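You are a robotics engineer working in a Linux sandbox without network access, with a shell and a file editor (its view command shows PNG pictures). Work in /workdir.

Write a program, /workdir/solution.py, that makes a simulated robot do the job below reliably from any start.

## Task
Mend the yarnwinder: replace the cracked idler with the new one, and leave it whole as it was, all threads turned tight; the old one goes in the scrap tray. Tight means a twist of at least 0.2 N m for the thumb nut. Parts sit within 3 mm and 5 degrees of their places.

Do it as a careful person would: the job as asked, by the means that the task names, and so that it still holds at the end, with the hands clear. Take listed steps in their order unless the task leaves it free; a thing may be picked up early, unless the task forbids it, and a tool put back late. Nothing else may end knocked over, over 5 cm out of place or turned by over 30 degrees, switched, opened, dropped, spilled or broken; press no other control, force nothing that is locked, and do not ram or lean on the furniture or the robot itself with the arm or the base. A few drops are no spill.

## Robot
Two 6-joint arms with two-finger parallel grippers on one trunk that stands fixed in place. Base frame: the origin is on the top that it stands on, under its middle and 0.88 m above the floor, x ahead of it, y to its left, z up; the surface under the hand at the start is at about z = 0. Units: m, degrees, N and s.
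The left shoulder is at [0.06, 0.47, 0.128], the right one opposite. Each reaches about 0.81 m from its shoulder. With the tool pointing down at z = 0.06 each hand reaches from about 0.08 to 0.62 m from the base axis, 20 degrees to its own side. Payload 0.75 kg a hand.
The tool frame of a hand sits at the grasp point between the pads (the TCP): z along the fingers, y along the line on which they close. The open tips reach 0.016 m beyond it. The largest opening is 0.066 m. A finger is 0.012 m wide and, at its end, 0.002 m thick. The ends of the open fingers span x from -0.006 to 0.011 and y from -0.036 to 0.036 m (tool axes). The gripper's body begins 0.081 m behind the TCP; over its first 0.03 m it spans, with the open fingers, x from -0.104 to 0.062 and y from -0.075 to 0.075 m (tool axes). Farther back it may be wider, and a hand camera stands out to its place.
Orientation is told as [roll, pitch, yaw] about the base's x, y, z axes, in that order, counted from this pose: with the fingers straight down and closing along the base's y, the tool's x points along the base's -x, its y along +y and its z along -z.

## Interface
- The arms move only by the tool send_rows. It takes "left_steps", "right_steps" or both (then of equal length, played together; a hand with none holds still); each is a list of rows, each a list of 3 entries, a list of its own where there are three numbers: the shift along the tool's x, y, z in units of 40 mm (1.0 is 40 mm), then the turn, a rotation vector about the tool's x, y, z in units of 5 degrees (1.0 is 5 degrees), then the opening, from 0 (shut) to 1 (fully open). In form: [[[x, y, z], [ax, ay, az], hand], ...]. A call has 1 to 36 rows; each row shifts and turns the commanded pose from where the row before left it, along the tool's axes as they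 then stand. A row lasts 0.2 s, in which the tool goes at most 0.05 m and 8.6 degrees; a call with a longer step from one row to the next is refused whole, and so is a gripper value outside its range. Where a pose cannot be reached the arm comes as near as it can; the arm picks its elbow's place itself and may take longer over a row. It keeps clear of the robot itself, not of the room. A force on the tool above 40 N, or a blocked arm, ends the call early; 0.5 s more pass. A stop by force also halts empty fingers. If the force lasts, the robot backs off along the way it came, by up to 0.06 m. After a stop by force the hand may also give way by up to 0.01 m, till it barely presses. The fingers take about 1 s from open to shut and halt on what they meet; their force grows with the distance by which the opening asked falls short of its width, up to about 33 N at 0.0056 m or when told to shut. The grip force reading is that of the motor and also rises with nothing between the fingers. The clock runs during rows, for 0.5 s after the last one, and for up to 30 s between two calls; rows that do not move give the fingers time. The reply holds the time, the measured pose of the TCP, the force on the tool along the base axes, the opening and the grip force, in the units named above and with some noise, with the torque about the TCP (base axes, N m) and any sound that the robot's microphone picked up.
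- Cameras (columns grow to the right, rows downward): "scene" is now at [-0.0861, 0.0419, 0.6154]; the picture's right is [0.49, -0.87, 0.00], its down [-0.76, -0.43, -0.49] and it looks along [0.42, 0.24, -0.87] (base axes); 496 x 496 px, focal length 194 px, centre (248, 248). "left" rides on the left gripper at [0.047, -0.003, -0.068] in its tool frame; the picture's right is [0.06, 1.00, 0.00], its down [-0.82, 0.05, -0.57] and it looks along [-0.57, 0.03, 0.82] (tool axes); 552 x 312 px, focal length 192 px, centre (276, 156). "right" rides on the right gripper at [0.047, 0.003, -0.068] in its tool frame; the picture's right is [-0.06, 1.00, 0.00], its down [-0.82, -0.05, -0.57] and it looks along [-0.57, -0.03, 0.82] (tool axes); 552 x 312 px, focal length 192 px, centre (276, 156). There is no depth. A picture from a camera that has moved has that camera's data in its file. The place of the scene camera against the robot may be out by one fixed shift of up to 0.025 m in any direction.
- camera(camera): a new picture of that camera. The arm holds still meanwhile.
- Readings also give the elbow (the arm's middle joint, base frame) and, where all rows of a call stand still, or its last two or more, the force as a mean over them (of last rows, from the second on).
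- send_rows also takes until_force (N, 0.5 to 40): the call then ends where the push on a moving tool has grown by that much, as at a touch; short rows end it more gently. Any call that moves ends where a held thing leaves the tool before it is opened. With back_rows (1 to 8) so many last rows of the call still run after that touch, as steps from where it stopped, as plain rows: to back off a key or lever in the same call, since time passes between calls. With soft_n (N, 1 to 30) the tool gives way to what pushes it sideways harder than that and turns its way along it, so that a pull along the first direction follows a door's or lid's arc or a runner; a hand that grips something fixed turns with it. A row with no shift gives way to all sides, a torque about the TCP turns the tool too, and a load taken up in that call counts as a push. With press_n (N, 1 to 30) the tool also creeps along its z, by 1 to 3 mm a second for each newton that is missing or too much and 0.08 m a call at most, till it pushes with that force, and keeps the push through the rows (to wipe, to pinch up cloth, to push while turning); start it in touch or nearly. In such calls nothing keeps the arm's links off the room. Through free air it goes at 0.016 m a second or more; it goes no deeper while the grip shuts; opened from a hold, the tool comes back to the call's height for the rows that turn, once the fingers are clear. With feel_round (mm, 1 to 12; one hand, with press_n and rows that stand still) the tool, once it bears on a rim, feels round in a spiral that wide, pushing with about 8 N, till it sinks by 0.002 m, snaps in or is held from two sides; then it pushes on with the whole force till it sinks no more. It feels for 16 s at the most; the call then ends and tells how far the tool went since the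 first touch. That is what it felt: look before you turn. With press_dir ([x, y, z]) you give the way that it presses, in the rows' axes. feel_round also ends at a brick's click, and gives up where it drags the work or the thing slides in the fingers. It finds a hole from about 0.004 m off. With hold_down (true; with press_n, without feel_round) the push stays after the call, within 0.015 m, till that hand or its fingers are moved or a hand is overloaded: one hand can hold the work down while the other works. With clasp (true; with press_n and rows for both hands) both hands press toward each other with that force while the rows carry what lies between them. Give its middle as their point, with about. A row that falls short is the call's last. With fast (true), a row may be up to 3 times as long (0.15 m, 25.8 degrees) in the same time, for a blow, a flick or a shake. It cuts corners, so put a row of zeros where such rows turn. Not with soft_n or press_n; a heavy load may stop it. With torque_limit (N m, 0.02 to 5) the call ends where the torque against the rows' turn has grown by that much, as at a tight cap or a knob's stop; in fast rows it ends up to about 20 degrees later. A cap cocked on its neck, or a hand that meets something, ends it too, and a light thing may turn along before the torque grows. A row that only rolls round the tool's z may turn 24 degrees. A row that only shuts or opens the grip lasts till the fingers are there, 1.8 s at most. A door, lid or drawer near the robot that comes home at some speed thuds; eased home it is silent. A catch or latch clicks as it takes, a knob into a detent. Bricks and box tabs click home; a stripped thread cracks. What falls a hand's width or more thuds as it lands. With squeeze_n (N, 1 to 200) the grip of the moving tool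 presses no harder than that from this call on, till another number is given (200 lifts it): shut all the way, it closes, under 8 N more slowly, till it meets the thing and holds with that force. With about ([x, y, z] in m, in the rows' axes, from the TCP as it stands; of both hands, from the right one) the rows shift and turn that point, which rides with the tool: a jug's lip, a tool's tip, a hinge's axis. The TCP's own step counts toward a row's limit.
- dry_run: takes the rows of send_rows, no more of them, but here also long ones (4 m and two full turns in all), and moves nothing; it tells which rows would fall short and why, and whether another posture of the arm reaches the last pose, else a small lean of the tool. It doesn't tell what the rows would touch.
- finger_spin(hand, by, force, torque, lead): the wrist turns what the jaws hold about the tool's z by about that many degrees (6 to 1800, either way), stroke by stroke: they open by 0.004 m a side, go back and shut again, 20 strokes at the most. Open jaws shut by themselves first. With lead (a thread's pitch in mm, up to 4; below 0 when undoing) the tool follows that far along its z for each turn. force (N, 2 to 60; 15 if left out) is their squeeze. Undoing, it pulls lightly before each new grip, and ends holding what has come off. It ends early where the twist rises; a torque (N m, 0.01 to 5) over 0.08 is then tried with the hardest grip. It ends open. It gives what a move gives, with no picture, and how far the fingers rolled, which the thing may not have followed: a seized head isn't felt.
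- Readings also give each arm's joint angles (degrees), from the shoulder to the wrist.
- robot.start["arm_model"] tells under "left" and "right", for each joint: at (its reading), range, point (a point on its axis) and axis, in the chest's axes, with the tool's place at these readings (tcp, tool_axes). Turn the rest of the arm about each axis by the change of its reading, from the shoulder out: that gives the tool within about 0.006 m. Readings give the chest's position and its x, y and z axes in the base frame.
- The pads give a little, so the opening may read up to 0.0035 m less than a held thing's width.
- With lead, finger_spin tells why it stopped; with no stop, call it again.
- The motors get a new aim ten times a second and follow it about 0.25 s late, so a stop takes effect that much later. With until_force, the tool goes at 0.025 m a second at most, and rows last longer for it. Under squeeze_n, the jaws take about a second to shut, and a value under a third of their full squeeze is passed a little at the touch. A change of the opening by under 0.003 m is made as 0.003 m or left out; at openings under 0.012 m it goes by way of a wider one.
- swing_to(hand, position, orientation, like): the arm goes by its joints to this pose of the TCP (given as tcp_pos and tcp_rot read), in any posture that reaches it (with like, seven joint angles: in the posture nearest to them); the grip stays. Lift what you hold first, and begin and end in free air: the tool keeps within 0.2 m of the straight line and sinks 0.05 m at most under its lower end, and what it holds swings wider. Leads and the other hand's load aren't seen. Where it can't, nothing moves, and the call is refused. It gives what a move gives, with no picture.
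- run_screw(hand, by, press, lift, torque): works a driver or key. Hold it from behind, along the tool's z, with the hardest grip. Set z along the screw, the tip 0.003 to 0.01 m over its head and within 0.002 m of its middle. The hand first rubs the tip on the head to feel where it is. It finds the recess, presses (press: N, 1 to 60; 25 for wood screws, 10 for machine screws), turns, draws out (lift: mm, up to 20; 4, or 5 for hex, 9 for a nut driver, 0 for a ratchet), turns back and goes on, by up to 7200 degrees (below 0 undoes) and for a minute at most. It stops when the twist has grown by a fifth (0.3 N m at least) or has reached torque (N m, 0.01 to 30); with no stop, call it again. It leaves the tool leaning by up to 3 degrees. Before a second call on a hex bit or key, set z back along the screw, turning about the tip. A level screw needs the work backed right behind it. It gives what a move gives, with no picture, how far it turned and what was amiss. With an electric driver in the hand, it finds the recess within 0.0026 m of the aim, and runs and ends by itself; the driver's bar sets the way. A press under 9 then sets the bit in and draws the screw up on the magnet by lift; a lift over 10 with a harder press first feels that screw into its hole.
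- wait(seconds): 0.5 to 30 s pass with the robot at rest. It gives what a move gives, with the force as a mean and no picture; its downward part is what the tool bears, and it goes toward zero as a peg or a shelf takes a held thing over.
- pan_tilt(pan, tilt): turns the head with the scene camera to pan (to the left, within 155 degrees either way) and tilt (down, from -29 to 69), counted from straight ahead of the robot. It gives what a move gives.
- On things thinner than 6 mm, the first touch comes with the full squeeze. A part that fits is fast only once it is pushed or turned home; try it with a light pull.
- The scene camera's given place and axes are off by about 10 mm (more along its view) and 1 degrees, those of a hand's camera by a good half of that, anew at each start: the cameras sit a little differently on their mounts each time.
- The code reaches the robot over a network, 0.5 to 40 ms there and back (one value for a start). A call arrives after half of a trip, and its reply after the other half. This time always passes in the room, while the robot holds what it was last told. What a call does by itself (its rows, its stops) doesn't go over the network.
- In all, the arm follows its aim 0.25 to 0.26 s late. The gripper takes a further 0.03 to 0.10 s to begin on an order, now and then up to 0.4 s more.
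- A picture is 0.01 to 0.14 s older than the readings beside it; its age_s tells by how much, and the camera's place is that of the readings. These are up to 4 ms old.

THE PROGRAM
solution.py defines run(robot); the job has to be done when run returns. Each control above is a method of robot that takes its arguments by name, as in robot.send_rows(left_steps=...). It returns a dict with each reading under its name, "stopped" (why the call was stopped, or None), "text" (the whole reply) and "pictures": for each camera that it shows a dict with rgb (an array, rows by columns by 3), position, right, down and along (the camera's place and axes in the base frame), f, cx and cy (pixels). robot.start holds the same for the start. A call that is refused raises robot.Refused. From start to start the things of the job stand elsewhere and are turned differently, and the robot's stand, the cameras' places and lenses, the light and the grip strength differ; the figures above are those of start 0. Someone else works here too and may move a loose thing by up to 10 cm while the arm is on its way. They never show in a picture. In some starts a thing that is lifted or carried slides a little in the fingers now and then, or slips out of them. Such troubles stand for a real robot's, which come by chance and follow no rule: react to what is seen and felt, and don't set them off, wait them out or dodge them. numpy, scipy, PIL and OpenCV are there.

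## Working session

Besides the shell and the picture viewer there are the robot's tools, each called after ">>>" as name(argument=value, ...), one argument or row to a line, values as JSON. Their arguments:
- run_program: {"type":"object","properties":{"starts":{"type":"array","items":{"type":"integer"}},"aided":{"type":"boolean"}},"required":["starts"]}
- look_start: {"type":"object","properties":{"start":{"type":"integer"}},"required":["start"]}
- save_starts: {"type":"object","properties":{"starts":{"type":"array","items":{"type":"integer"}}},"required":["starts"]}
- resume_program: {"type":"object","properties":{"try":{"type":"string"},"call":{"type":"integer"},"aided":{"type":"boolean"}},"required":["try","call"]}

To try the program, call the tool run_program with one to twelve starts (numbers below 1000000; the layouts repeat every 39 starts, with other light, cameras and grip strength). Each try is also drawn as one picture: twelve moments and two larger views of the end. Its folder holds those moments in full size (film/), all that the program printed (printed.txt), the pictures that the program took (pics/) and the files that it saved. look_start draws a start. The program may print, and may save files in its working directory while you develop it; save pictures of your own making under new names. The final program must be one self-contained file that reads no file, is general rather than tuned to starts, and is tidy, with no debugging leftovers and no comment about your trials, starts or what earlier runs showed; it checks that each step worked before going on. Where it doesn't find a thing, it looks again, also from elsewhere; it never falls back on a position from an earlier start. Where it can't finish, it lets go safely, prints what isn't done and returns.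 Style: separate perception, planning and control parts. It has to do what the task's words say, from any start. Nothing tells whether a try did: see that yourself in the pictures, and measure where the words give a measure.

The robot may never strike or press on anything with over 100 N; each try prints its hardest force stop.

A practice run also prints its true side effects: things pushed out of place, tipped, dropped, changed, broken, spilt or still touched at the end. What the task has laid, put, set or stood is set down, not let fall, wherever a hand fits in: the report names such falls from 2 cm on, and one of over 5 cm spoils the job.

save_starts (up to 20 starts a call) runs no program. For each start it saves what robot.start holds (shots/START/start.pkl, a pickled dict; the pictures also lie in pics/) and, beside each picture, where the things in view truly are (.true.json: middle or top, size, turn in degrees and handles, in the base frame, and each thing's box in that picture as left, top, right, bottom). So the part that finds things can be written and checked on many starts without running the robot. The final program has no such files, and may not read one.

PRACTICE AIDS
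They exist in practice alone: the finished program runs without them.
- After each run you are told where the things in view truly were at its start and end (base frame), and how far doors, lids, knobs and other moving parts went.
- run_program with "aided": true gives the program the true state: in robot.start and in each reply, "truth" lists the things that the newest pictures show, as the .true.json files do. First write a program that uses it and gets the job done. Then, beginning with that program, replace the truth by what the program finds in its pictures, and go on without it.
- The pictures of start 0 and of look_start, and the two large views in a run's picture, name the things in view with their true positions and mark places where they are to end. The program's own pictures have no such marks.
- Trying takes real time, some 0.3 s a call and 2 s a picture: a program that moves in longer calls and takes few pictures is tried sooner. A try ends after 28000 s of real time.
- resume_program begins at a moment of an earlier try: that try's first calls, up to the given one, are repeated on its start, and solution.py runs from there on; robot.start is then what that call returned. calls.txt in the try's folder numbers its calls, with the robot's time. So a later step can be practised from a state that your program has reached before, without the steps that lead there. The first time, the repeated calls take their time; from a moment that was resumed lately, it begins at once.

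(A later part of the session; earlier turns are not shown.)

```bash
cd /workdir && ls && ls dev runs runs/009_start0 runs/009_start0/pics && cat solution.py
```

```text
dev
mont.py
pics
plot.py
runs
shots
solution.py
start0
t1.py
t2.py
t3.py
t4.py
t5.py
v
dev:
__pycache__
base.py
ck_a.pkl
ctl0.py
d0.pkl
fp.pkl
model0.py
vis0.py

runs:
002_start1
004_start0
005_start0
006_start0
007_start0
008_start0
009_start0

runs/009_start0:
calls.txt
film
film.png
log.pkl
pics
printed.txt
solution.py

runs/009_start0/pics:
000_left.json
000_left.png
000_right.json
000_right.png
000_scene.json
000_scene.png
002_right.json
002_right.png
005_right.json
005_right.png
006_right.json
006_right.png
008_right.json
008_right.png
012_right.json
012_right.png
019_right.json
019_right.png
023_left.json
023_left.png
025_left.json
025_left.png
032_left.json
032_left.png
036_right.json
036_right.png
039_right.json
039_right.png
042_right.json
042_right.png
045_right.json
045_right.png
049_right.json
049_right.png
052_right.json
052_right.png
055_right.json
055_right.png
059_right.json
059_right.png
import sys; sys.path.insert(0,'/workdir/dev')
from ctl0 import *
@wrap
def run(robot):
    a,W=setup0(robot);ALL=['base','cover','crank','cone','nut']
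    b=Hand(robot,'right');b.X=X0R
    b.move(flat(0,0)@frame(R0,(.25,-.25,.25)));fingerfit(b,b.pic())
    b.move(down(W,150,-70,200,135,-10));b.look(W,ALL,reaches=(25,20,16,12,8,5,3,2,2));b.look(W,ALL)
    b.move(down(W,120,-40,120,135,-45));b.look(W,ALL);b.grip(0)
    T=down(W,81+11*.707,-11*.707,55+11+12,135,-45);b.move(T);b.look(W,ALL);print(b.settle(T,tol=1.))
    b.take(robot.send_rows(right_steps=[[[0,0,0],[0,0,0],0]]*25,press_n=22,press_dir=list(b.pose()[:3,:3].T@[0,0,-1]),hold_down=True));b.show('press',W);b.pic()
    a.take(b.r)
    a.move(down(W,-100,0,260));a.move(down(W,47,0,175,90));a.look(W,ALL)
    T=down(W,47,0,122,90);a.move(T);print(a.err(T));a.look(W,ALL);print(a.settle(T,tol=1))
    a.grip(0,3);a.show('shut',W);p=a.pic();save('a',a,b);print('calls',len(robot.log)-1)
    for i in range(16):
        a.take(robot.send_rows(left_steps=[[[0,0,-.125],[0,0,0],0]]));a.show('pull',W)
        if i%2: tr(robot.camera(camera='right'),'yarnwinder base','winding cone')
```

```bash
cd /workdir && cat dev/base.py dev/vis0.py
```

```text
import numpy as np, pickle, os, sys, time
from scipy.spatial.transform import Rotation as Rot
np.set_printoptions(precision=4,suppress=True,linewidth=200)
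R0=np.diag([-1.,1.,-1.])
def rot_of(rpy): return Rot.from_euler('xyz',rpy,degrees=True).as_matrix()@R0
def rpy_of(R): return Rot.from_matrix(R@R0).as_euler('xyz',degrees=True)
def expm(v): return Rot.from_rotvec(v).as_matrix()
def logm(R): return Rot.from_matrix(R).as_rotvec()
class Rec:
    """records all calls"""
    def __init__(s,robot): s.r=robot; s.start=robot.start; s.Refused=robot.Refused; s.log=[('start',{},robot.start)]
    def __getattr__(s,n):
        f=getattr(s.r,n)
        def g(**kw):
            r=f(**kw); s.log.append((n,kw,r)); return r
        return g
    def save(s): pickle.dump(s.log,open('log.pkl','wb'))
class Kin:
    def __init__(s,m,chest=(0,0,0.128)):
        k=[0,1,3,4,5,6]
        s.at=np.radians(np.array(m['at'])[k]); s.pt=np.array(m['point'])[k]+chest; s.ax=np.array(m['axis'])[k]
        s.ax/=np.linalg.norm(s.ax,axis=1)[:,None]
        s.p=np.array(m['tcp'])+chest; s.R=Rot.from_matrix(np.array(m['tool_axes']).T).as_matrix()
    def fk(s,q):
        R=np.eye(3);t=np.zeros(3);ax=[];pt=[]
        for i in range(6):
            ax.append(R@s.ax[i]);pt.append(R@s.pt[i]+t)
            Ri=expm(s.ax[i]*(q[i]-s.at[i]))
            t=t+R@(s.pt[i]-Ri@s.pt[i]);R=R@Ri
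        p=R@s.p+t
        J=np.array([np.r_[np.cross(a,p-o),a] for a,o in zip(ax,pt)]).T
        return p,R@s.R,J
    def ik(s,p,R,q):
        q=np.array(q,float)
        for i in range(20):
            p1,R1,J=s.fk(q);e=np.r_[p-p1,logm(R@R1.T)]
            if np.abs(e).max()<1e-7: break
            d=np.linalg.solve(J,e);q+=d*min(1,0.5/np.abs(d).max())
        return q
def qof(r,h='left'): return np.radians(np.array(r[h+'_joint angles'])[[0,1,3,4,5,6]])
class Arm:
    def __init__(s,robot,h='left'):
        s.robot=robot;s.h=h;s.r=robot.start;s.p,s.R=s.pose();s.w=1.0
    def pose(s): return np.array(s.r[s.h+'_tcp_pos']),rot_of(s.r[s.h+'_tcp_rot'])
    def rows(s,p,R,n=None,v=0.03):
        rv=logm(s.R.T@R)
        n=n or int(max(1,np.ceil(np.linalg.norm(p-s.p)/v),np.ceil(np.degrees(np.linalg.norm(rv))/7)))
        rows=[];Rc=s.R
        for i in range(n):
            rows.append([list(Rc.T@(p-s.p)/n/0.04),list(np.degrees(rv)/n/5),s.w]);Rc=Rc@expm(rv/n)
        s.p=np.array(p,float);s.R=R
        return rows
    def send(s,rows,**kw):
        s.r=s.robot.send_rows(**{s.h+'_steps':rows},**kw);return s.r
    def go(s,p,R=None,n=None,v=0.03,still=0,**kw):
        R=s.R if R is None else (rot_of(R) if np.ndim(R)==1 else R)
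        return s.send(s.rows(np.array(p,float),R,n,v)+[[[0,0,0],[0,0,0],s.w]]*still,**kw)
    def grip(s,w,**kw):
        s.w=w;return s.send([[[0,0,0],[0,0,0],w]],**kw)
    def show(s,tag=''):
        r=s.r;h=s.h
        print(f"{r['clock']:6.1f} {tag}",r[h+'_tcp_pos'],r[h+'_tcp_rot'],'F',r[h+'_ft_force'],'T',r[h+'_torque'],'w',r[h+'_width'],r[h+'_grasp_force'],r['stopped'],*[l for l in r['text'].split('\n') if not l.startswith(('left','right','clock','chest','head'))])
import numpy as np, cv2
from scipy.spatial import ConvexHull
from base import *
def frame(R=np.eye(3),p=(0,0,0)):
    T=np.eye(4);T[:3,:3]=R;T[:3,3]=p;return T
def flat(x,y,z=0,yaw=0): return frame(expm([0,0,yaw]),(x,y,z))
def inv(T): return frame(T[:3,:3].T,-T[:3,:3].T@T[:3,3])
def app(T,P): return np.asarray(P)@T[:3,:3].T+T[:3,3]
def nudge(T,d): return T@frame(expm(d[3:]),d[:3])
def diff(A,B):
    D=inv(A)@B;return np.r_[D[:3,3],logm(D[:3,:3])]
class Hull:
    def __init__(s,V,lines,side,top=None):
        s.V=np.array(V,float)/1000;s.lines=lines;s.side=side;s.top=top or side;s._pl=None
    @property
    def planes(s):
        if s._pl is None: s._pl=np.unique(ConvexHull(s.V).equations.round(9),axis=0)
        return s._pl
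    def hit(s,o,D):
        pl=s.planes;den=D@pl[:,:3].T;num=-(pl[:,:3]@o+pl[:,3])
        t=num/np.where(np.abs(den)<1e-12,1e-12,den)
        tin=np.where(den<0,t,-np.inf);k=tin.argmax(1);near=tin.max(1);far=np.where(den>=0,t,np.inf).min(1)
        return np.where((near<far)&(near>0),near,np.inf),pl[k,2]>0.7
    def samples(s,eye,step):
        out=[]
        for k,(i,j) in enumerate(s.lines):
            n=max(1,int(np.linalg.norm(s.V[i]-s.V[j])/step));out+=[(k,(m+.5)/n) for m in range(n)]
        return np.array(out).reshape(-1,2)
    def points(s,S):
        if not len(S): return np.zeros((0,3)),np.zeros((0,3))
        L=np.array(s.lines)[S[:,0].astype(int)];a,b=s.V[L[:,0]],s.V[L[:,1]]
        return a+(b-a)*S[:,1:],b-a
def Box(x,y,z,side,top=None,edges=True):
    V=[(a,b,c) for a in x for b in y for c in z]
    return Hull(V,[(i,i|k) for i in range(8) for k in (1,2,4) if not i&k] if edges else [],side,top)
class Round:
    def __init__(s,x,z,r,side,top=None,edges=(0,1,2),y=0):
        s.c=np.array([x,y])/1000;s.z=np.array(z)/1000;s.r=np.broadcast_to(np.array(r)/1000,2);s.side=side;s.top=top or side;s.edges=edges
    def hit(s,o,D):
        k=(s.r[1]-s.r[0])/(s.z[1]-s.z[0]);q=o[:2]-s.c;r=s.r[0]+k*(o[2]-s.z[0])
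        a=(D[:,:2]**2).sum(1)-(k*D[:,2])**2;b=D[:,:2]@q-r*k*D[:,2];c=q@q-r*r
        with np.errstate(all='ignore'):
            t=(-b-np.sqrt(b*b-a*c))/a;z=o[2]+t*D[:,2]
            t=np.where((z>=s.z[0])&(z<=s.z[1])&(t>0),t,np.inf)
            e=int(o[2]>s.z[1]);tc=(s.z[e]-o[2])/D[:,2]
            tc=np.where((np.linalg.norm(q+tc[:,None]*D[:,:2],axis=1)<s.r[e])&(tc>0),tc,np.inf)
        return np.minimum(t,tc),tc<t
    def samples(s,eye,step):
        out=[]
        for e in (0,1):
            if e in s.edges:
                n=max(10,int(2*np.pi*s.r[e]/step));out+=[(0,2*np.pi*m/n,e) for m in range(n)]
        q=eye[:2]-s.c;r=s.r[0]+(s.r[1]-s.r[0])/(s.z[1]-s.z[0])*(eye[2]-s.z[0]);d=np.linalg.norm(q)
        if 2 in s.edges and d>abs(r):
            n=max(1,int((s.z[1]-s.z[0])/step))
            out+=[(1,np.arctan2(q[1],q[0])+g*np.arccos(r/d),(m+.5)/n) for g in(-1,1) for m in range(n)]
        return np.array(out).reshape(-1,3)
    def points(s,S):
        k,a,h=S.T;r=s.r[0]+h*(s.r[1]-s.r[0]);c,n=np.cos(a),np.sin(a);dr=s.r[1]-s.r[0]
        P=np.c_[s.c[0]+r*c,s.c[1]+r*n,s.z[0]+h*(s.z[1]-s.z[0])]
        return P,np.where(k[:,None]>0,np.c_[dr*c,dr*n,0*c+s.z[1]-s.z[0]],np.c_[-n,c,0*c])
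GAM=[float(os.environ.get('GAM',2.2))]
def tone(c): return 255*c**(1/GAM[0])
class Pic:
    def __init__(s,p):
        s.img=p['rgb'].astype(np.float32);s.lin=(s.img/255)**GAM[0];s.f=p['f'];s.c=np.array([p['cx'],p['cy']])-.5
        s.T=frame(Rot.from_matrix(np.array([p['right'],p['down'],p['along']]).T).as_matrix(),p['position'])
    def px(s,P): return s.f*P[...,:2]/P[...,2:]+s.c
    def rays(s,uv): return np.c_[(uv-s.c)/s.f,np.ones(len(uv))]
    def at(s,uv):
        return cv2.remap(s.lin,uv.astype(np.float32),None,cv2.INTER_LINEAR,borderMode=cv2.BORDER_REPLICATE)
def cast(bodies,D):
    best=np.full(len(D),np.inf);lab=np.full(len(D),'table',dtype=object)
    for T,solids in bodies:
        o=inv(T)[:3,3];d=D@T[:3,:3]
        for s in solids:
            t,top=s.hit(o,d);m=t<best;best[m]=t[m];lab[m]=np.where(top[m],s.top,s.side)
    return best,lab
def outline(pic,bodies,which,step=0.003):
    """visible edge samples of bodies[which]"""
    out=[]
    for b in which:
        T,solids=bodies[b];eye=inv(T)[:3,3]
        for k,s in enumerate(solids):
            S=s.samples(eye,step)
            if len(S):
                P,Tn=s.points(S);out.append((np.full(len(S),b),np.full(len(S),k),np.pad(S,((0,0),(0,3-S.shape[1]))),app(T,P),Tn@T[:3,:3].T))
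    B,K,S,P,Tn=[np.concatenate(x) for x in zip(*out)]
    m=P[:,2]>0.015;uv=pic.px(P);m&=(uv>4).all(1)&(uv<np.array(pic.img.shape[1::-1])-5).all(1)
    B,K,S,P,Tn,uv=[x[m] for x in (B,K,S,P,Tn,uv)]
    t=Tn[:,:2]*P[:,2:]-P[:,:2]*Tn[:,2:];t/=np.linalg.norm(t,axis=1)[:,None]+1e-12;n=np.c_[-t[:,1],t[:,0]]
    offs=[0,-.7,.7,-2.5,2.5]
    d,lab=cast(bodies,pic.rays(np.concatenate([uv+o*n for o in offs])));d=d.reshape(5,-1);lab=lab.reshape(5,-1)
    m=(d[0]>P[:,2]-0.002)&(lab[1]!=lab[2])&(lab[1]==lab[3])&(lab[2]==lab[4])
    return dict(B=B[m],K=K[m],S=S[m],P=P[m],uv=uv[m],n=n[m],a=lab[1][m],b=lab[2][m])
def draw(pic,bodies,scale=3,e=None,step=0.001):
    im=cv2.resize(np.clip(pic.img,0,255).astype(np.uint8)[:,:,::-1],None,fx=scale,fy=scale,interpolation=cv2.INTER_CUBIC)
    for T,solids in bodies:
        eye=inv(T)[:3,3]
        for s in solids:
            S=s.samples(eye,step)
            if not len(S): continue
            P=app(T,s.points(S)[0]);P=P[P[:,2]>0.01];d,_=cast(bodies,P/P[:,2:]);P=P[d>P[:,2]-0.002]
            for u in (pic.px(P)+.5)*scale:
                if 0<=u[0]<im.shape[1] and 0<=u[1]<im.shape[0]: im[int(u[1]),int(u[0])]=(255,0,255)
    if e is not None:
        for u,w in zip((e['q']+.5)*scale,e['w']):
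            if w>0.2: cv2.circle(im,(int(u[0]),int(u[1])),1,(0,255,255),-1)
    return im
COL={'table':(95,165,152),'base':(75,115,150),'base side':(58,108,128),'cover':(200,195,170),'cover side':(140,160,135),'cone':(190,195,192),'cone top':(215,218,212),
 'red':(190,65,72),'red side':(165,55,60),'knob':(195,165,115),'nut':(135,105,40),'finger':(28,30,28),'dark':(30,30,30),'white':(205,207,200),'old':(75,55,40),'wheel':(75,125,150),'steel':(140,145,140),'flange':(190,190,190)}
def feat(c):
    l=np.log(c+12);return np.stack([(l[...,0]-l[...,1])/.22,(l[...,2]-l[...,1])/.16,l.mean(-1)/.4],-1)
def search(pic,e,reach,gain=1):
    N=len(e['uv']);s=np.arange(-reach-3,reach+3.01,.5);n=e['n'];t=np.c_[n[:,1],-n[:,0]]
    g=e['uv'][:,None]+s[None,:,None]*n[:,None]
    prof=sum(pic.at(g+k*t[:,None]) for k in(-1,0,1))/3
    ca=np.array([COL[x] for x in e['a']],float)*gain;cb=np.array([COL[x] for x in e['b']],float)*gain
    A,Bc=prof[:,1:-9],prof[:,9:-1];sc=s[5:-5]
    d=Bc-A;d/=np.linalg.norm(d,axis=-1,keepdims=True)+1e-6
    G=lambda k:((prof[:,7+k:prof.shape[1]-3+k]-prof[:,3+k:prof.shape[1]-7+k])*d).sum(-1)
    g0,gm,gp=G(0),G(-1),G(1)
    A,Bc=tone(A),tone(Bc);con=np.linalg.norm(A-Bc,axis=-1)*g0/(np.linalg.norm(prof[:,1:-9]-prof[:,9:-1],axis=-1)+1e-6)
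    fa,fb,ea,eb=feat(A),feat(Bc),feat(ca)[:,None],feat(cb)[:,None]
    match=1/(1+((fa-ea)**2).sum(-1)/2)/(1+((fb-eb)**2).sum(-1)/2)
    along=((fb-fa)*(eb-ea)).sum(-1)/(np.linalg.norm(fb-fa,axis=-1)*np.linalg.norm(eb-ea,axis=-1)+1e-9)
    score=np.where((g0>=gm)&(g0>gp)&(along>.3),con/(np.abs(con)+15)*match*along*np.exp(-.5*(sc/reach)**2),0)
    k=score.argmax(1);i=np.arange(N)
    off=sc[k]+.25*(gm-gp)[i,k]/np.minimum((gm+gp-2*g0)[i,k],-1e-6)
    w=(score[i,k]>.04)*con[i,k]**2/(con[i,k]**2+20**2)*np.minimum(1,match[i,k]*4)
    off=np.where(w>0,off,0)
    e=dict(e,off=off,w=w,q=e['uv']+off[:,None]*n,ca=A[i,k],cb=Bc[i,k])
    return e
def fit(pic,bodies,move,use=None,reaches=(12,8,5,3,2,2),sig=(.02,.02,.02,.1,.1,.1),gain=1):
    """moves bodies[move] rigidly, about the frame of the first"""
    bodies=list(bodies);T0=bodies[move[0]][0];rel=[inv(T0)@bodies[m][0] for m in move];T=T0
    for reach in reaches:
        e=search(pic,outline(pic,bodies,use or move),reach,gain);Pl=app(inv(T),e['P'])
        for it in range(4):
            P=app(T,Pl);r=((e['q']-pic.px(P))*e['n']).sum(1)
            g=np.c_[e['n'],-(e['n']*P[:,:2]).sum(1)/P[:,2]]*pic.f/P[:,2:]@T[:3,:3]
            J=np.c_[g,np.cross(Pl,g)];c=max(.4,reach/(3+it));w=e['w']/(1+(r/c)**2)**2/.5**2
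            W=np.diag(1/np.square(sig));H=J.T@(J*w[:,None])+W
            T=nudge(T,np.linalg.solve(H,J.T@(w*r)-W@diff(T0,T)))
        for m,R in zip(move,rel): bodies[m]=(T@R,bodies[m][1])
    e['r']=r;e['H']=H
    return bodies,e
```

```bash
cd /workdir && cat dev/model0.py dev/ctl0.py mont.py
```

```text
from vis0 import *
PAR=dict(bx0=-109.5,bx1=130.5,by=48,bh=22,cx0=-101.5,cx1=90.5,cy=27,cz0=46,cz1=55,xd=-55,xs=46.5,
 hr=10,hz=86,az=79,ay=7,kx=-103,kr=8.5,fr=23.5,fz=61,fz2=65,r0=19,r1=15,zt=137,r2=13,nr=13.5,nz0=59,nz1=69,p0=-98,p1=-90,p2=79,p3=87,py=24)
def model(p=PAR):
    globals().update(p)
    return dict(
    base=[Box((bx0,bx1),(-by,by),(0,bh),'base side','base'),Box((p0,p1),(-py,py),(bh,cz0),'base side','base'),Box((p2,p3),(-py,py),(bh,cz0),'base side','base'),
       Round(xd,(25,42),27,'wheel','steel',()),Round(xs,(25,42),19,'wheel','steel',()),Round(0,(27,43),27,'old','old',())],
    cover=[Box((cx0,cx1),(-cy,cy),(cz0,cz1),'cover side','cover')],
    crank=[Round(xd,(56,hz),hr,'red side','red'),Box((kx-8,xd),(-ay,ay),(az,hz),'red side','red'),Round(kx,(hz,115),kr,'knob',None,(2,))],
    cone=[Round(xs,(57,fz),fr,'cone'),Round(xs,(fz,fz2),(fr,r0),'cone',None,()),Round(xs,(fz2,zt),(r0,r1),'cone'),Round(xs,(zt,141),(r1,r2),'cone','cone top',(1,))],
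    nut=[Round(0,(55,nz0),9,'nut',None,()),Round(0,(nz0,nz1),nr,'nut')])
def truepose(t): return flat(t['centre'][0],t['centre'][1],0,np.radians(t['yaw']))
def pics(run,cam='left'):
    import glob
    log=pickle.load(open(glob.glob(f'/workdir/runs/{run}*')[0]+'/log.pkl','rb'));out=[];last=None
    for i,(n,kw,r) in enumerate(log):
        if 'clock' in r: last=r
        if cam in r.get('pictures',{}):
            p=Pic(r['pictures'][cam]);p.r=last;p.truth=r.get('truth');p.i=i;out.append(p)
    return out,log
FP=dict(ax=5.,ay=.3,az=16.,bx=-5.,by=.3,bz=16.,cx=-29.,cy=6.2,dx=16.,dy=17.,a2=1.6)
def fingers(w,p=FP):
    out=[]
    for g in(-1,1):
        V=[(p['ax'],p['ay'],p['az']),(p['bx'],p['by'],p['bz']),(p['cx'],p['cy'],-47),(p['ax'],p['ay']+p['a2'],p['az']),(p['dx'],p['dy'],-30),(p['bx'],p['by']+p['a2'],p['bz']),(p['cx'],25,-47),(p['dx'],5,-30),(14,7,-60),(14,25,-60)]
        out.append(Hull([(x,g*(y+w*500),z) for x,y,z in V],[(0,1),(1,2),(3,4)],'finger'))
        out.append(Hull([(x,g*(y+w*500),z) for x,z in [(14,-28),(24,-41),(28,-50),(26,-60),(8,-60)] for y in (5,24)],[],'finger'))
    return out
X0=frame(Rot.from_matrix([[0.0599,-0.817,-0.5735],[0.9982,0.0491,0.0343],[0.0002,-0.5745,0.8185]]).as_matrix(),(0.0467,-0.0032,-0.0687))
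FP.update(pickle.load(open('/workdir/dev/fp.pkl','rb'))[0])
def bundle(views,model,par,free,iters=4,sig=2.,show=True):
    """views: list of (pic, [(T,name)...] , groups) ; all bodies of a view but the fingers move together"""
    par=dict(par);par0=dict(par)
    for it in range(iters):
        M=model(par);Ms=[model(dict(par,**{k:par[k]+.01})) for k in free];nk=len(free)
        Hs=np.zeros((nk,nk));gs=np.zeros(nk);allr=[]
        for v in views:
            p=v['pic'];b=[(v['T'],M[k]) for k in v['names']]+v['extra'];ix=list(range(len(v['names'])))
            b,e=fit(p,b,ix,reaches=(4,3,2,2) if it else (12,8,5,3,2,2));v['T']=T=b[0][0];v['e']=e;v['b']=b
            def res(MM,T):
                r=np.zeros(len(e['w']))
                for bi,name in enumerate(v['names']):
                    for k,s in enumerate(MM[name]):
                        m=(e['B']==bi)&(e['K']==k)
                        if m.any(): r[m]=((e['q'][m]-p.px(app(T,s.points(e['S'][m][:,:2 if isinstance(s,Hull) else 3])[0])))*e['n'][m]).sum(1)
                return r
            r=res(M,T);J=np.array([(res(m,T)-r)/.01 for m in Ms]+[(res(M,nudge(T,1e-5*d))-r)/1e-5 for d in np.eye(6)]).T
            w=e['w']/(1+(r/.7)**2)**2/.5**2;H=J.T@(J*w[:,None]);g=-J.T@(w*r);Hi=np.linalg.inv(H[nk:,nk:]+np.eye(6)*100)
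            Hs+=H[:nk,:nk]-H[:nk,nk:]@Hi@H[nk:,:nk];gs+=g[:nk]-H[:nk,nk:]@Hi@g[nk:];allr+=list(r[e['w']>.2])
        x=np.linalg.solve(Hs+np.eye(nk)/sig**2,gs-np.array([par[k]-par0[k] for k in free])/sig**2)
        if it<iters-1:
            for k,d in zip(free,x): par[k]+=d
    sd=np.sqrt(np.diag(np.linalg.inv(Hs+np.eye(nk)/sig**2)))
    if show: print('med',np.median(np.abs(allr)).round(3),' '.join(f'{k}={par[k]:.2f}({s:.2f})' for k,s in zip(free,sd)))
    return par
from model0 import *
PAR.update(bh=24,xd=-55.5,xs=47,hr=11,az=80,fr=24,fz=60,r0=18,r1=14.8,zt=136,r2=12,nz0=58.6,nz1=68.4)
BAND=np.radians([.12,.98,.38,.1,.15,.1])
def down(W,x,y,z,yaw=0,pitch=0): return W@frame(expm([0,0,np.radians(yaw)])@expm([0,np.radians(pitch),0])@R0,np.array([x,y,z])/1000)
class Hand:
    def __init__(s,robot,h='left',model=None):
        s.robot=robot;s.h=h;s.K=Kin((model or robot.start['arm_model'])[h]);s.w=1.;s.off=np.zeros(6);s.lag=np.zeros(6);s.X=X0
        s.take(robot.start)
    def take(s,r):
        s.r=r;h=s.h;s.q=s.K.ik(np.array(r[h+'_tcp_pos']),rot_of(r[h+'_tcp_rot']),qof(r,h));return r
    def fk(s,q): p,R,_=s.K.fk(q);return frame(R,p)
    def pose(s): return s.fk(s.q+s.off)
    def ik(s,T,q): return s.K.ik(T[:3,3],T[:3,:3],q+s.off)-s.off
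    def play(s,cmds,still=0,**kw):
        A=s.fk(s.q+s.lag);rows=[]
        for c in cmds:
            B=s.fk(c);d=diff(A,B);rows.append([list(d[:3]/.04),list(np.degrees(d[3:])/5),s.w]);A=B
        q0=s.q;r=s.take(s.robot.send_rows(**{s.h+'_steps':rows+[[[0,0,0],[0,0,0],s.w]]*still},**kw))
        s.raw=cmds[-1]-s.q;s.lag=np.clip(s.raw,-BAND,BAND);return r
    def move(s,T,v=.025,tol=np.radians(.04),**kw):
        A=s.pose();d=T[:3,3]-A[:3,3];rv=logm(A[:3,:3].T@T[:3,:3]);n=int(max(1,np.ceil(np.linalg.norm(d)/v),np.ceil(np.degrees(np.linalg.norm(rv))/5)))
        q=s.q;lag=s.lag.copy();cmds=[]
        for i in range(1,n+1):
            q1=s.ik(frame(A[:3,:3]@expm(rv*i/n),A[:3,3]+d*i/n),q);m=np.abs(q1-q)>tol/n;lag[m]=(BAND*np.sign(q1-q))[m];cmds.append(q1+lag);q=q1
        for k in range(0,n,30): r=s.play(cmds[k:k+30],**kw)
        return r
    def err(s,T):
        A=s.pose();return np.r_[(A[:3,3]-T[:3,3])*1000,np.degrees(logm(A[:3,:3]@T[:3,:3].T))].round(1)
    def settle(s,T,n=4,tol=.6,verbose=False):
        for i in range(n):
            e=s.err(T)
            if np.linalg.norm(e[:2])<tol and abs(e[2])<1.5 and np.abs(e[3:]).max()<.6: break
            s.move(T)
            if verbose: print('   settle',s.err(T),np.degrees(s.raw).round(2))
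        return s.err(T)
    def grip(s,w,still=0,**kw):
        s.w=w;return s.take(s.robot.send_rows(**{s.h+'_steps':[[[0,0,0],[0,0,0],w]]*(1+still)},**kw))
    def pic(s):
        p=Pic(s.robot.camera(camera=s.h)['pictures'][s.h]);p.r=s.r;return p
    def look(s,W,names,M=None,reaches=(12,8,5,3,2,2),extra=[]):
        M=M or model();p=s.pic();C=inv(s.pose()@s.X)@W
        b=[(C,M[k]) for k in names]+[(inv(s.X),fingers(s.r[s.h+'_width']))]+[(inv(s.X)@T,m) for T,m in extra]
        b,e=fit(p,b,list(range(len(names))),reaches=reaches,sig=(.01,.01,.01,.03,.03,.03));T=W@inv(b[0][0])@inv(s.X);old=s.pose()
        s.off=s.K.ik(T[:3,3],T[:3,:3],s.q+s.off)-s.q
        print('   look',round(e['w'].sum()),s.err(old),np.degrees(s.off).round(2));return p
    def show(s,tag='',W=None):
        r=s.r;h=s.h;T=inv(W)@s.pose() if W is not None else s.pose()
        print(f"{r['clock']:6.1f} {tag}",(T[:3,3]*1000).round(1),rpy_of(T[:3,:3]).round(1),'F',r[h+'_ft_force'],'T',r[h+'_torque'],'w',r[h+'_width'],r[h+'_grasp_force'],r['stopped'] or '',*[l for l in r['text'].split('\n') if not l.startswith(('left','right','clock','chest','head','stopped'))])
def tr(r,*names):
    for t in r.get('truth') or []:
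        if t['name'] in names: print('      ',t['name'],t['centre'],t['yaw'],t['tilt'])
def setup0(robot):
    st=pickle.load(open('/workdir/shots/0/start.pkl','rb'))
    a=Hand(robot,model=st['arm_model']);a.X=nudge(X0,pickle.load(open('/workdir/dev/fp.pkl','rb'))[1][0]);a.off=np.radians([.87,.9,-.9,-3.9,1.95,.45])
    return a,flat(.302,.103,0,np.radians(-69))
def wrap(main):
    def run(robot):
        robot=Rec(robot)
        try: main(robot)
        finally: robot.save()
    return run
MIR=np.diag([1.,-1,1,1])
X0R=MIR@X0@np.diag([-1.,1,1,1])
def fingerfit(a,p):
    b=[(inv(a.X),fingers(a.r[a.h+'_width']))]
    b,e=fit(p,b,[0],reaches=(25,16,12,8,5,3,2,2),sig=(.006,.006,.006,.006,.006,.006));a.X=inv(b[0][0]);print('   fingers',round(e['w'].sum()),np.median(np.abs(e['r'])).round(2),a.X[:3,3]*1000)
def save(name,*hands): pickle.dump([(h.X,h.off,h.lag,h.w) for h in hands],open(f'/workdir/dev/ck_{name}.pkl','wb'))
def load(name,robot):
    m=pickle.load(open('/workdir/shots/0/start.pkl','rb'))['arm_model'];out=[]
    for h,st in zip(('left','right'),pickle.load(open(f'/workdir/dev/ck_{name}.pkl','rb'))):
        a=Hand(robot,h,m);a.X,a.off,a.lag,a.w=st;out.append(a)
    return out+[flat(.302,.103,0,np.radians(-69))]
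import sys,cv2,numpy as np,glob,os
def mont(files,cols=2,scale=1.7,rot=True,crop=None,out='v/a.png'):
    ims=[]
    for f in files:
        im=cv2.imread(f) if isinstance(f,str) else f
        if crop: im=im[crop[1]:crop[3],crop[0]:crop[2]]
        if rot: im=im[::-1,::-1]
        im=cv2.resize(np.ascontiguousarray(im),None,fx=scale,fy=scale,interpolation=cv2.INTER_CUBIC)
        if isinstance(f,str): cv2.putText(im,os.path.basename(f)[:-4],(5,18),0,0.6,(0,255,255),2)
        ims.append(im)
    h=max(i.shape[0] for i in ims);w=max(i.shape[1] for i in ims)
    ims=[cv2.copyMakeBorder(i,0,h-i.shape[0],0,w-i.shape[1],0) for i in ims]
    while len(ims)%cols: ims.append(ims[0]*0)
    cv2.imwrite(out,np.vstack([np.hstack(ims[r:r+cols]) for r in range(0,len(ims),cols)]))
if __name__=='__main__':
    import argparse
    a=argparse.ArgumentParser();a.add_argument('run');a.add_argument('ids',nargs='*');a.add_argument('-c',type=int,default=2);a.add_argument('-s',type=float,default=1.7);a.add_argument('-r',type=int,default=0);a.add_argument('--crop');a.add_argument('-o',default='v/a.png')
    a=a.parse_args()
    d=glob.glob(f'/workdir/runs/{a.run}*')[0]
    fs=[f for i in a.ids for f in sorted(glob.glob(f'{d}/pics/{int(i):03d}_*.png'))] if a.ids else sorted(glob.glob(d+'/pics/*.png'))[3:]
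    mont(fs,a.c,a.s,a.r,[int(x) for x in a.crop.split(',')] if a.crop else None,a.o)
```

View /workdir/runs/009_start0/film.png

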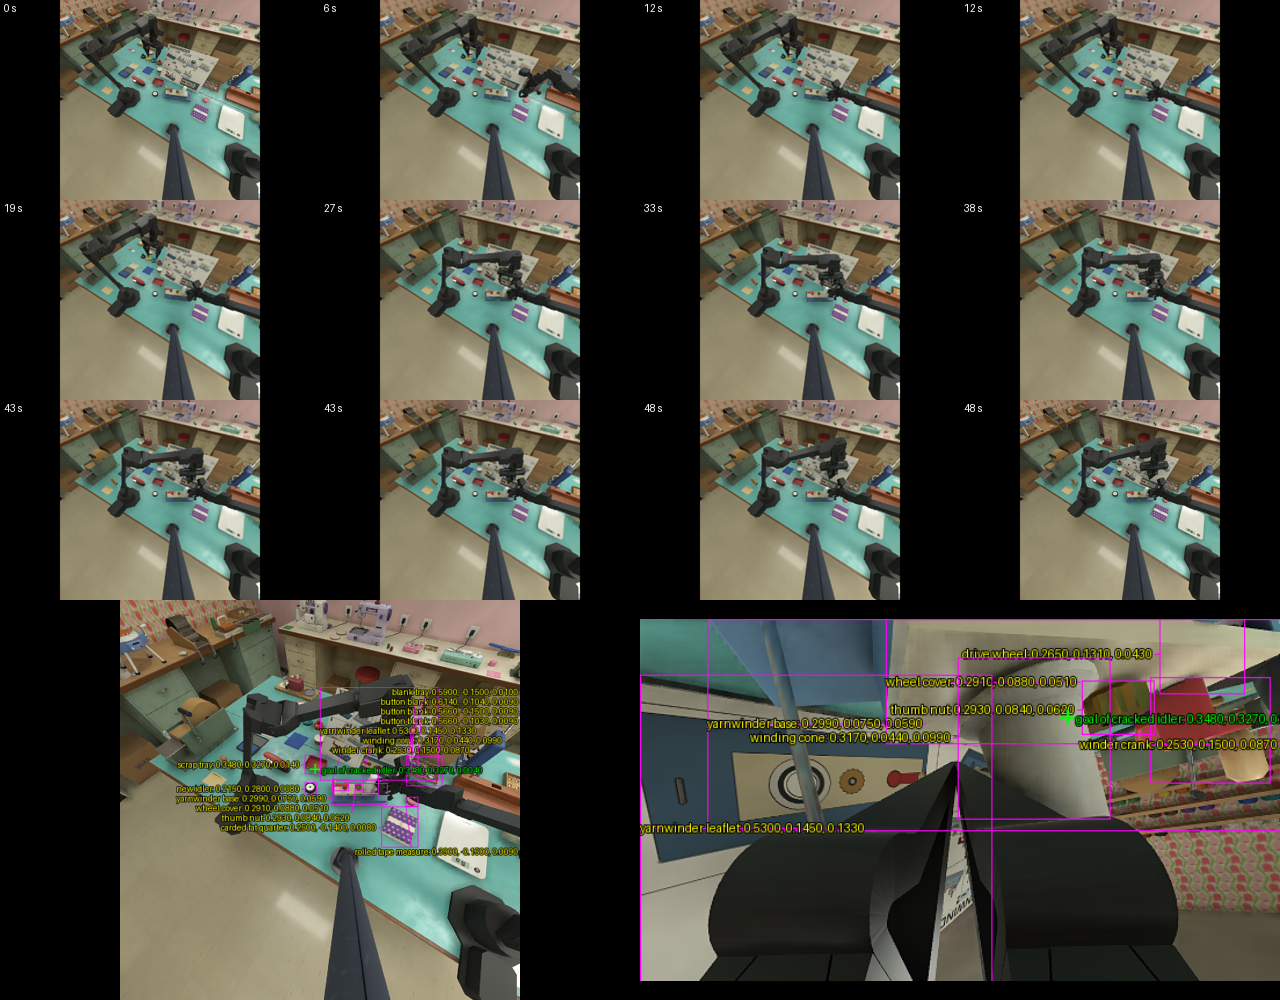

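```bash
cd /workdir && cat runs/009_start0/printed.txt | cut -c1-260 | head -60; python3 mont.py 009 5 8 12 19 23 25 32 36 -r 1 -s 1.3 -c 2 -o v/a.png
```

```text
   fingers 58 0.05 [ 46.1694   4.5598 -69.2873]
   look 298 [ 0.  -5.4  2.3  0.2  1.2  3.9] [-1.12 -0.61  0.42  1.86  0.72 -5.15]
   look 296 [ 0.6  1.4 -0.1  0.1 -0.   0.2] [-1.12 -0.39  0.13  1.91  0.68 -5.33]
   look 202 [-3.1 -0.8 -0.5 -0.4  0.6  0.6] [-1.13 -0.54  0.14  3.19  1.69 -6.71]
   look 180 [-1.8 -0.   0.1  0.3  0.4  0. ] [-1.11 -0.7   0.45  5.22  1.55 -8.36]
[-0.5  0.7  2.8  0.2 -0.   0. ]
  19.1 press [77.2  6.8 78.2] [ -1.9 -53.4 136.6] F [0.9, 2.3, -0.5] T [-0.04, 0.07, 0.05] w 0.0 0.1 stopped in row 19 (right hand): the force on the tool passed its limit at 40 N (the readings are from after the stop); the commanded pose is now the measured o
   look 271 [ 3.8  5.5  0.8 -0.2 -0.1 -7.7] [ 0.16  0.08  0.23 -4.03  1.34 -7.95]
[-5.7 14.3 60.5 -2.7 -1.8 -8.1]
   look 263 [-0.8  2.7 -0.7 -0.4  0.1 -1.3] [-0.11 -0.71  1.57 -3.63  0.51 -9.55]
[ 2.8  2.5 51.2 -4.8 -3.2  1. ]
  36.1 shut [ 45.1   3.4 172.4] [-5.5 -1.1 91.1] F [-4.6, 6.8, -4.4] T [-0.31, -0.28, -0.03] w 0.0 24.1  stops so far: 7, the hardest at 52 N
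calls 27
  36.8 pull [ 44.3   3.5 174.9] [-5.2 -1.1 91.1] F [-7.7, 14.0, -7.7] T [-0.33, -0.23, -0.06] w 0.0 23.5  stops so far: 7, the hardest at 52 N
  37.5 pull [ 43.7   3.3 178.9] [-5.1 -1.1 91.1] F [-6.7, 11.5, -8.4] T [-0.34, -0.24, -0.03] w 0.0 24.0  stops so far: 7, the hardest at 52 N
       yarnwinder base [0.299, 0.075, 0.059] -59.0 0
       winding cone [0.317, 0.044, 0.099] -48.0 0
  38.3 pull [ 43.3   3.4 180.7] [-5.  -1.1 91.2] F [-4.7, 7.1, -6.8] T [-0.18, -0.23, 0.05] w 0.0 23.9  stops so far: 7, the hardest at 52 N
  39.0 pull [ 43.6   3.4 186.4] [-5.1 -1.1 91.1] F [-5.7, 9.4, -8.4] T [-0.3, -0.31, 0.06] w 0.0 24.2  stops so far: 7, the hardest at 52 N
       yarnwinder base [0.299, 0.075, 0.059] -59.0 0
       winding cone [0.317, 0.044, 0.099] -48.0 0
  39.8 pull [ 42.7   3.2 189.1] [-4.8 -1.  91.2] F [-6.0, 7.1, -8.4] T [-0.25, -0.3, 0.06] w 0.0 23.9  stops so far: 7, the hardest at 52 N
  40.5 pull [ 42.    3.2 192. ] [-4.6 -1.  91.2] F [-4.6, 5.0, -8.3] T [-0.28, -0.33, 0.03] w 0.0 23.7  stops so far: 7, the hardest at 52 N
       yarnwinder base [0.299, 0.075, 0.059] -59.0 0
       winding cone [0.317, 0.044, 0.099] -48.0 0
  41.3 pull [ 42.2   3.2 198.9] [-4.8 -1.  91.2] F [-5.9, 6.4, -9.4] T [-0.29, -0.27, 0.03] w 0.0 24.3  stops so far: 7, the hardest at 52 N
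  42.0 pull [ 41.5   3.2 203.3] [-4.7 -1.  91.2] F [-5.3, 6.0, -9.7] T [-0.24, -0.29, 0.02] w 0.0 24.2  stops so far: 7, the hardest at 52 N
       yarnwinder base [0.299, 0.075, 0.059] -59.0 0
       winding cone [0.317, 0.044, 0.099] -48.0 0
  42.7 pull [ 41.    3.2 207.6] [-4.7 -1.  91.2] F [-3.3, 5.8, -10.0] T [-0.3, -0.28, 0.05] w 0.0 24.5  stops so far: 7, the hardest at 52 N
  43.5 pull [ 40.    3.9 211.8] [-4.5 -0.9 91.3] F [-3.3, 5.1, -9.5] T [-0.26, -0.29, 0.04] w 0.0 23.8  stops so far: 7, the hardest at 52 N
       yarnwinder base [0.299, 0.075, 0.059] -59.0 0
       winding cone [0.317, 0.044, 0.099] -48.0 0
  44.2 pull [ 39.3   4.  216.3] [-4.5 -0.9 91.4] F [-4.2, 4.7, -8.9] T [-0.27, -0.31, 0.0] w 0.0 24.2  stops so far: 7, the hardest at 52 N
  44.9 pull [ 39.4   4.  222.7] [-4.7 -1.  91.4] F [-3.9, 6.2, -9.6] T [-0.25, -0.28, 0.01] w 0.0 23.9  stops so far: 7, the hardest at 52 N
       yarnwinder base [0.299, 0.075, 0.059] -59.0 0
       winding cone [0.317, 0.044, 0.099] -48.0 0
  45.7 pull [ 38.6   3.9 228. ] [-4.8 -1.  91.4] F [-6.0, 8.1, -9.8] T [-0.28, -0.3, 0.0] w 0.0 23.9  stops so far: 7, the hardest at 52 N
  46.4 pull [ 38.2   3.8 234.1] [-4.9 -1.  91.5] F [-6.4, 7.6, -9.6] T [-0.27, -0.32, 0.03] w 0.0 24.2  stops so far: 7, the hardest at 52 N
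       yarnwinder base [0.299, 0.075, 0.059] -59.0 0
       winding cone [0.317, 0.044, 0.099] -48.0 0
  47.2 pull [ 37.7   4.7 242. ] [-5.3 -1.  91.6] F [-8.1, 12.2, -11.0] T [-0.22, -0.32, -0.01] w 0.0 24.0  stops so far: 7, the hardest at 52 N
  47.9 pull [ 36.1   5.1 247.7] [-5.3 -1.  91.7] F [-8.5, 11.3, -10.3] T [-0.31, -0.25, 0.0] w 0.0 24.3  stops so far: 7, the hardest at 52 N
       yarnwinder base [0.299, 0.075, 0.059] -59.0 0
       winding cone [0.317, 0.044, 0.099] -48.0 0
```

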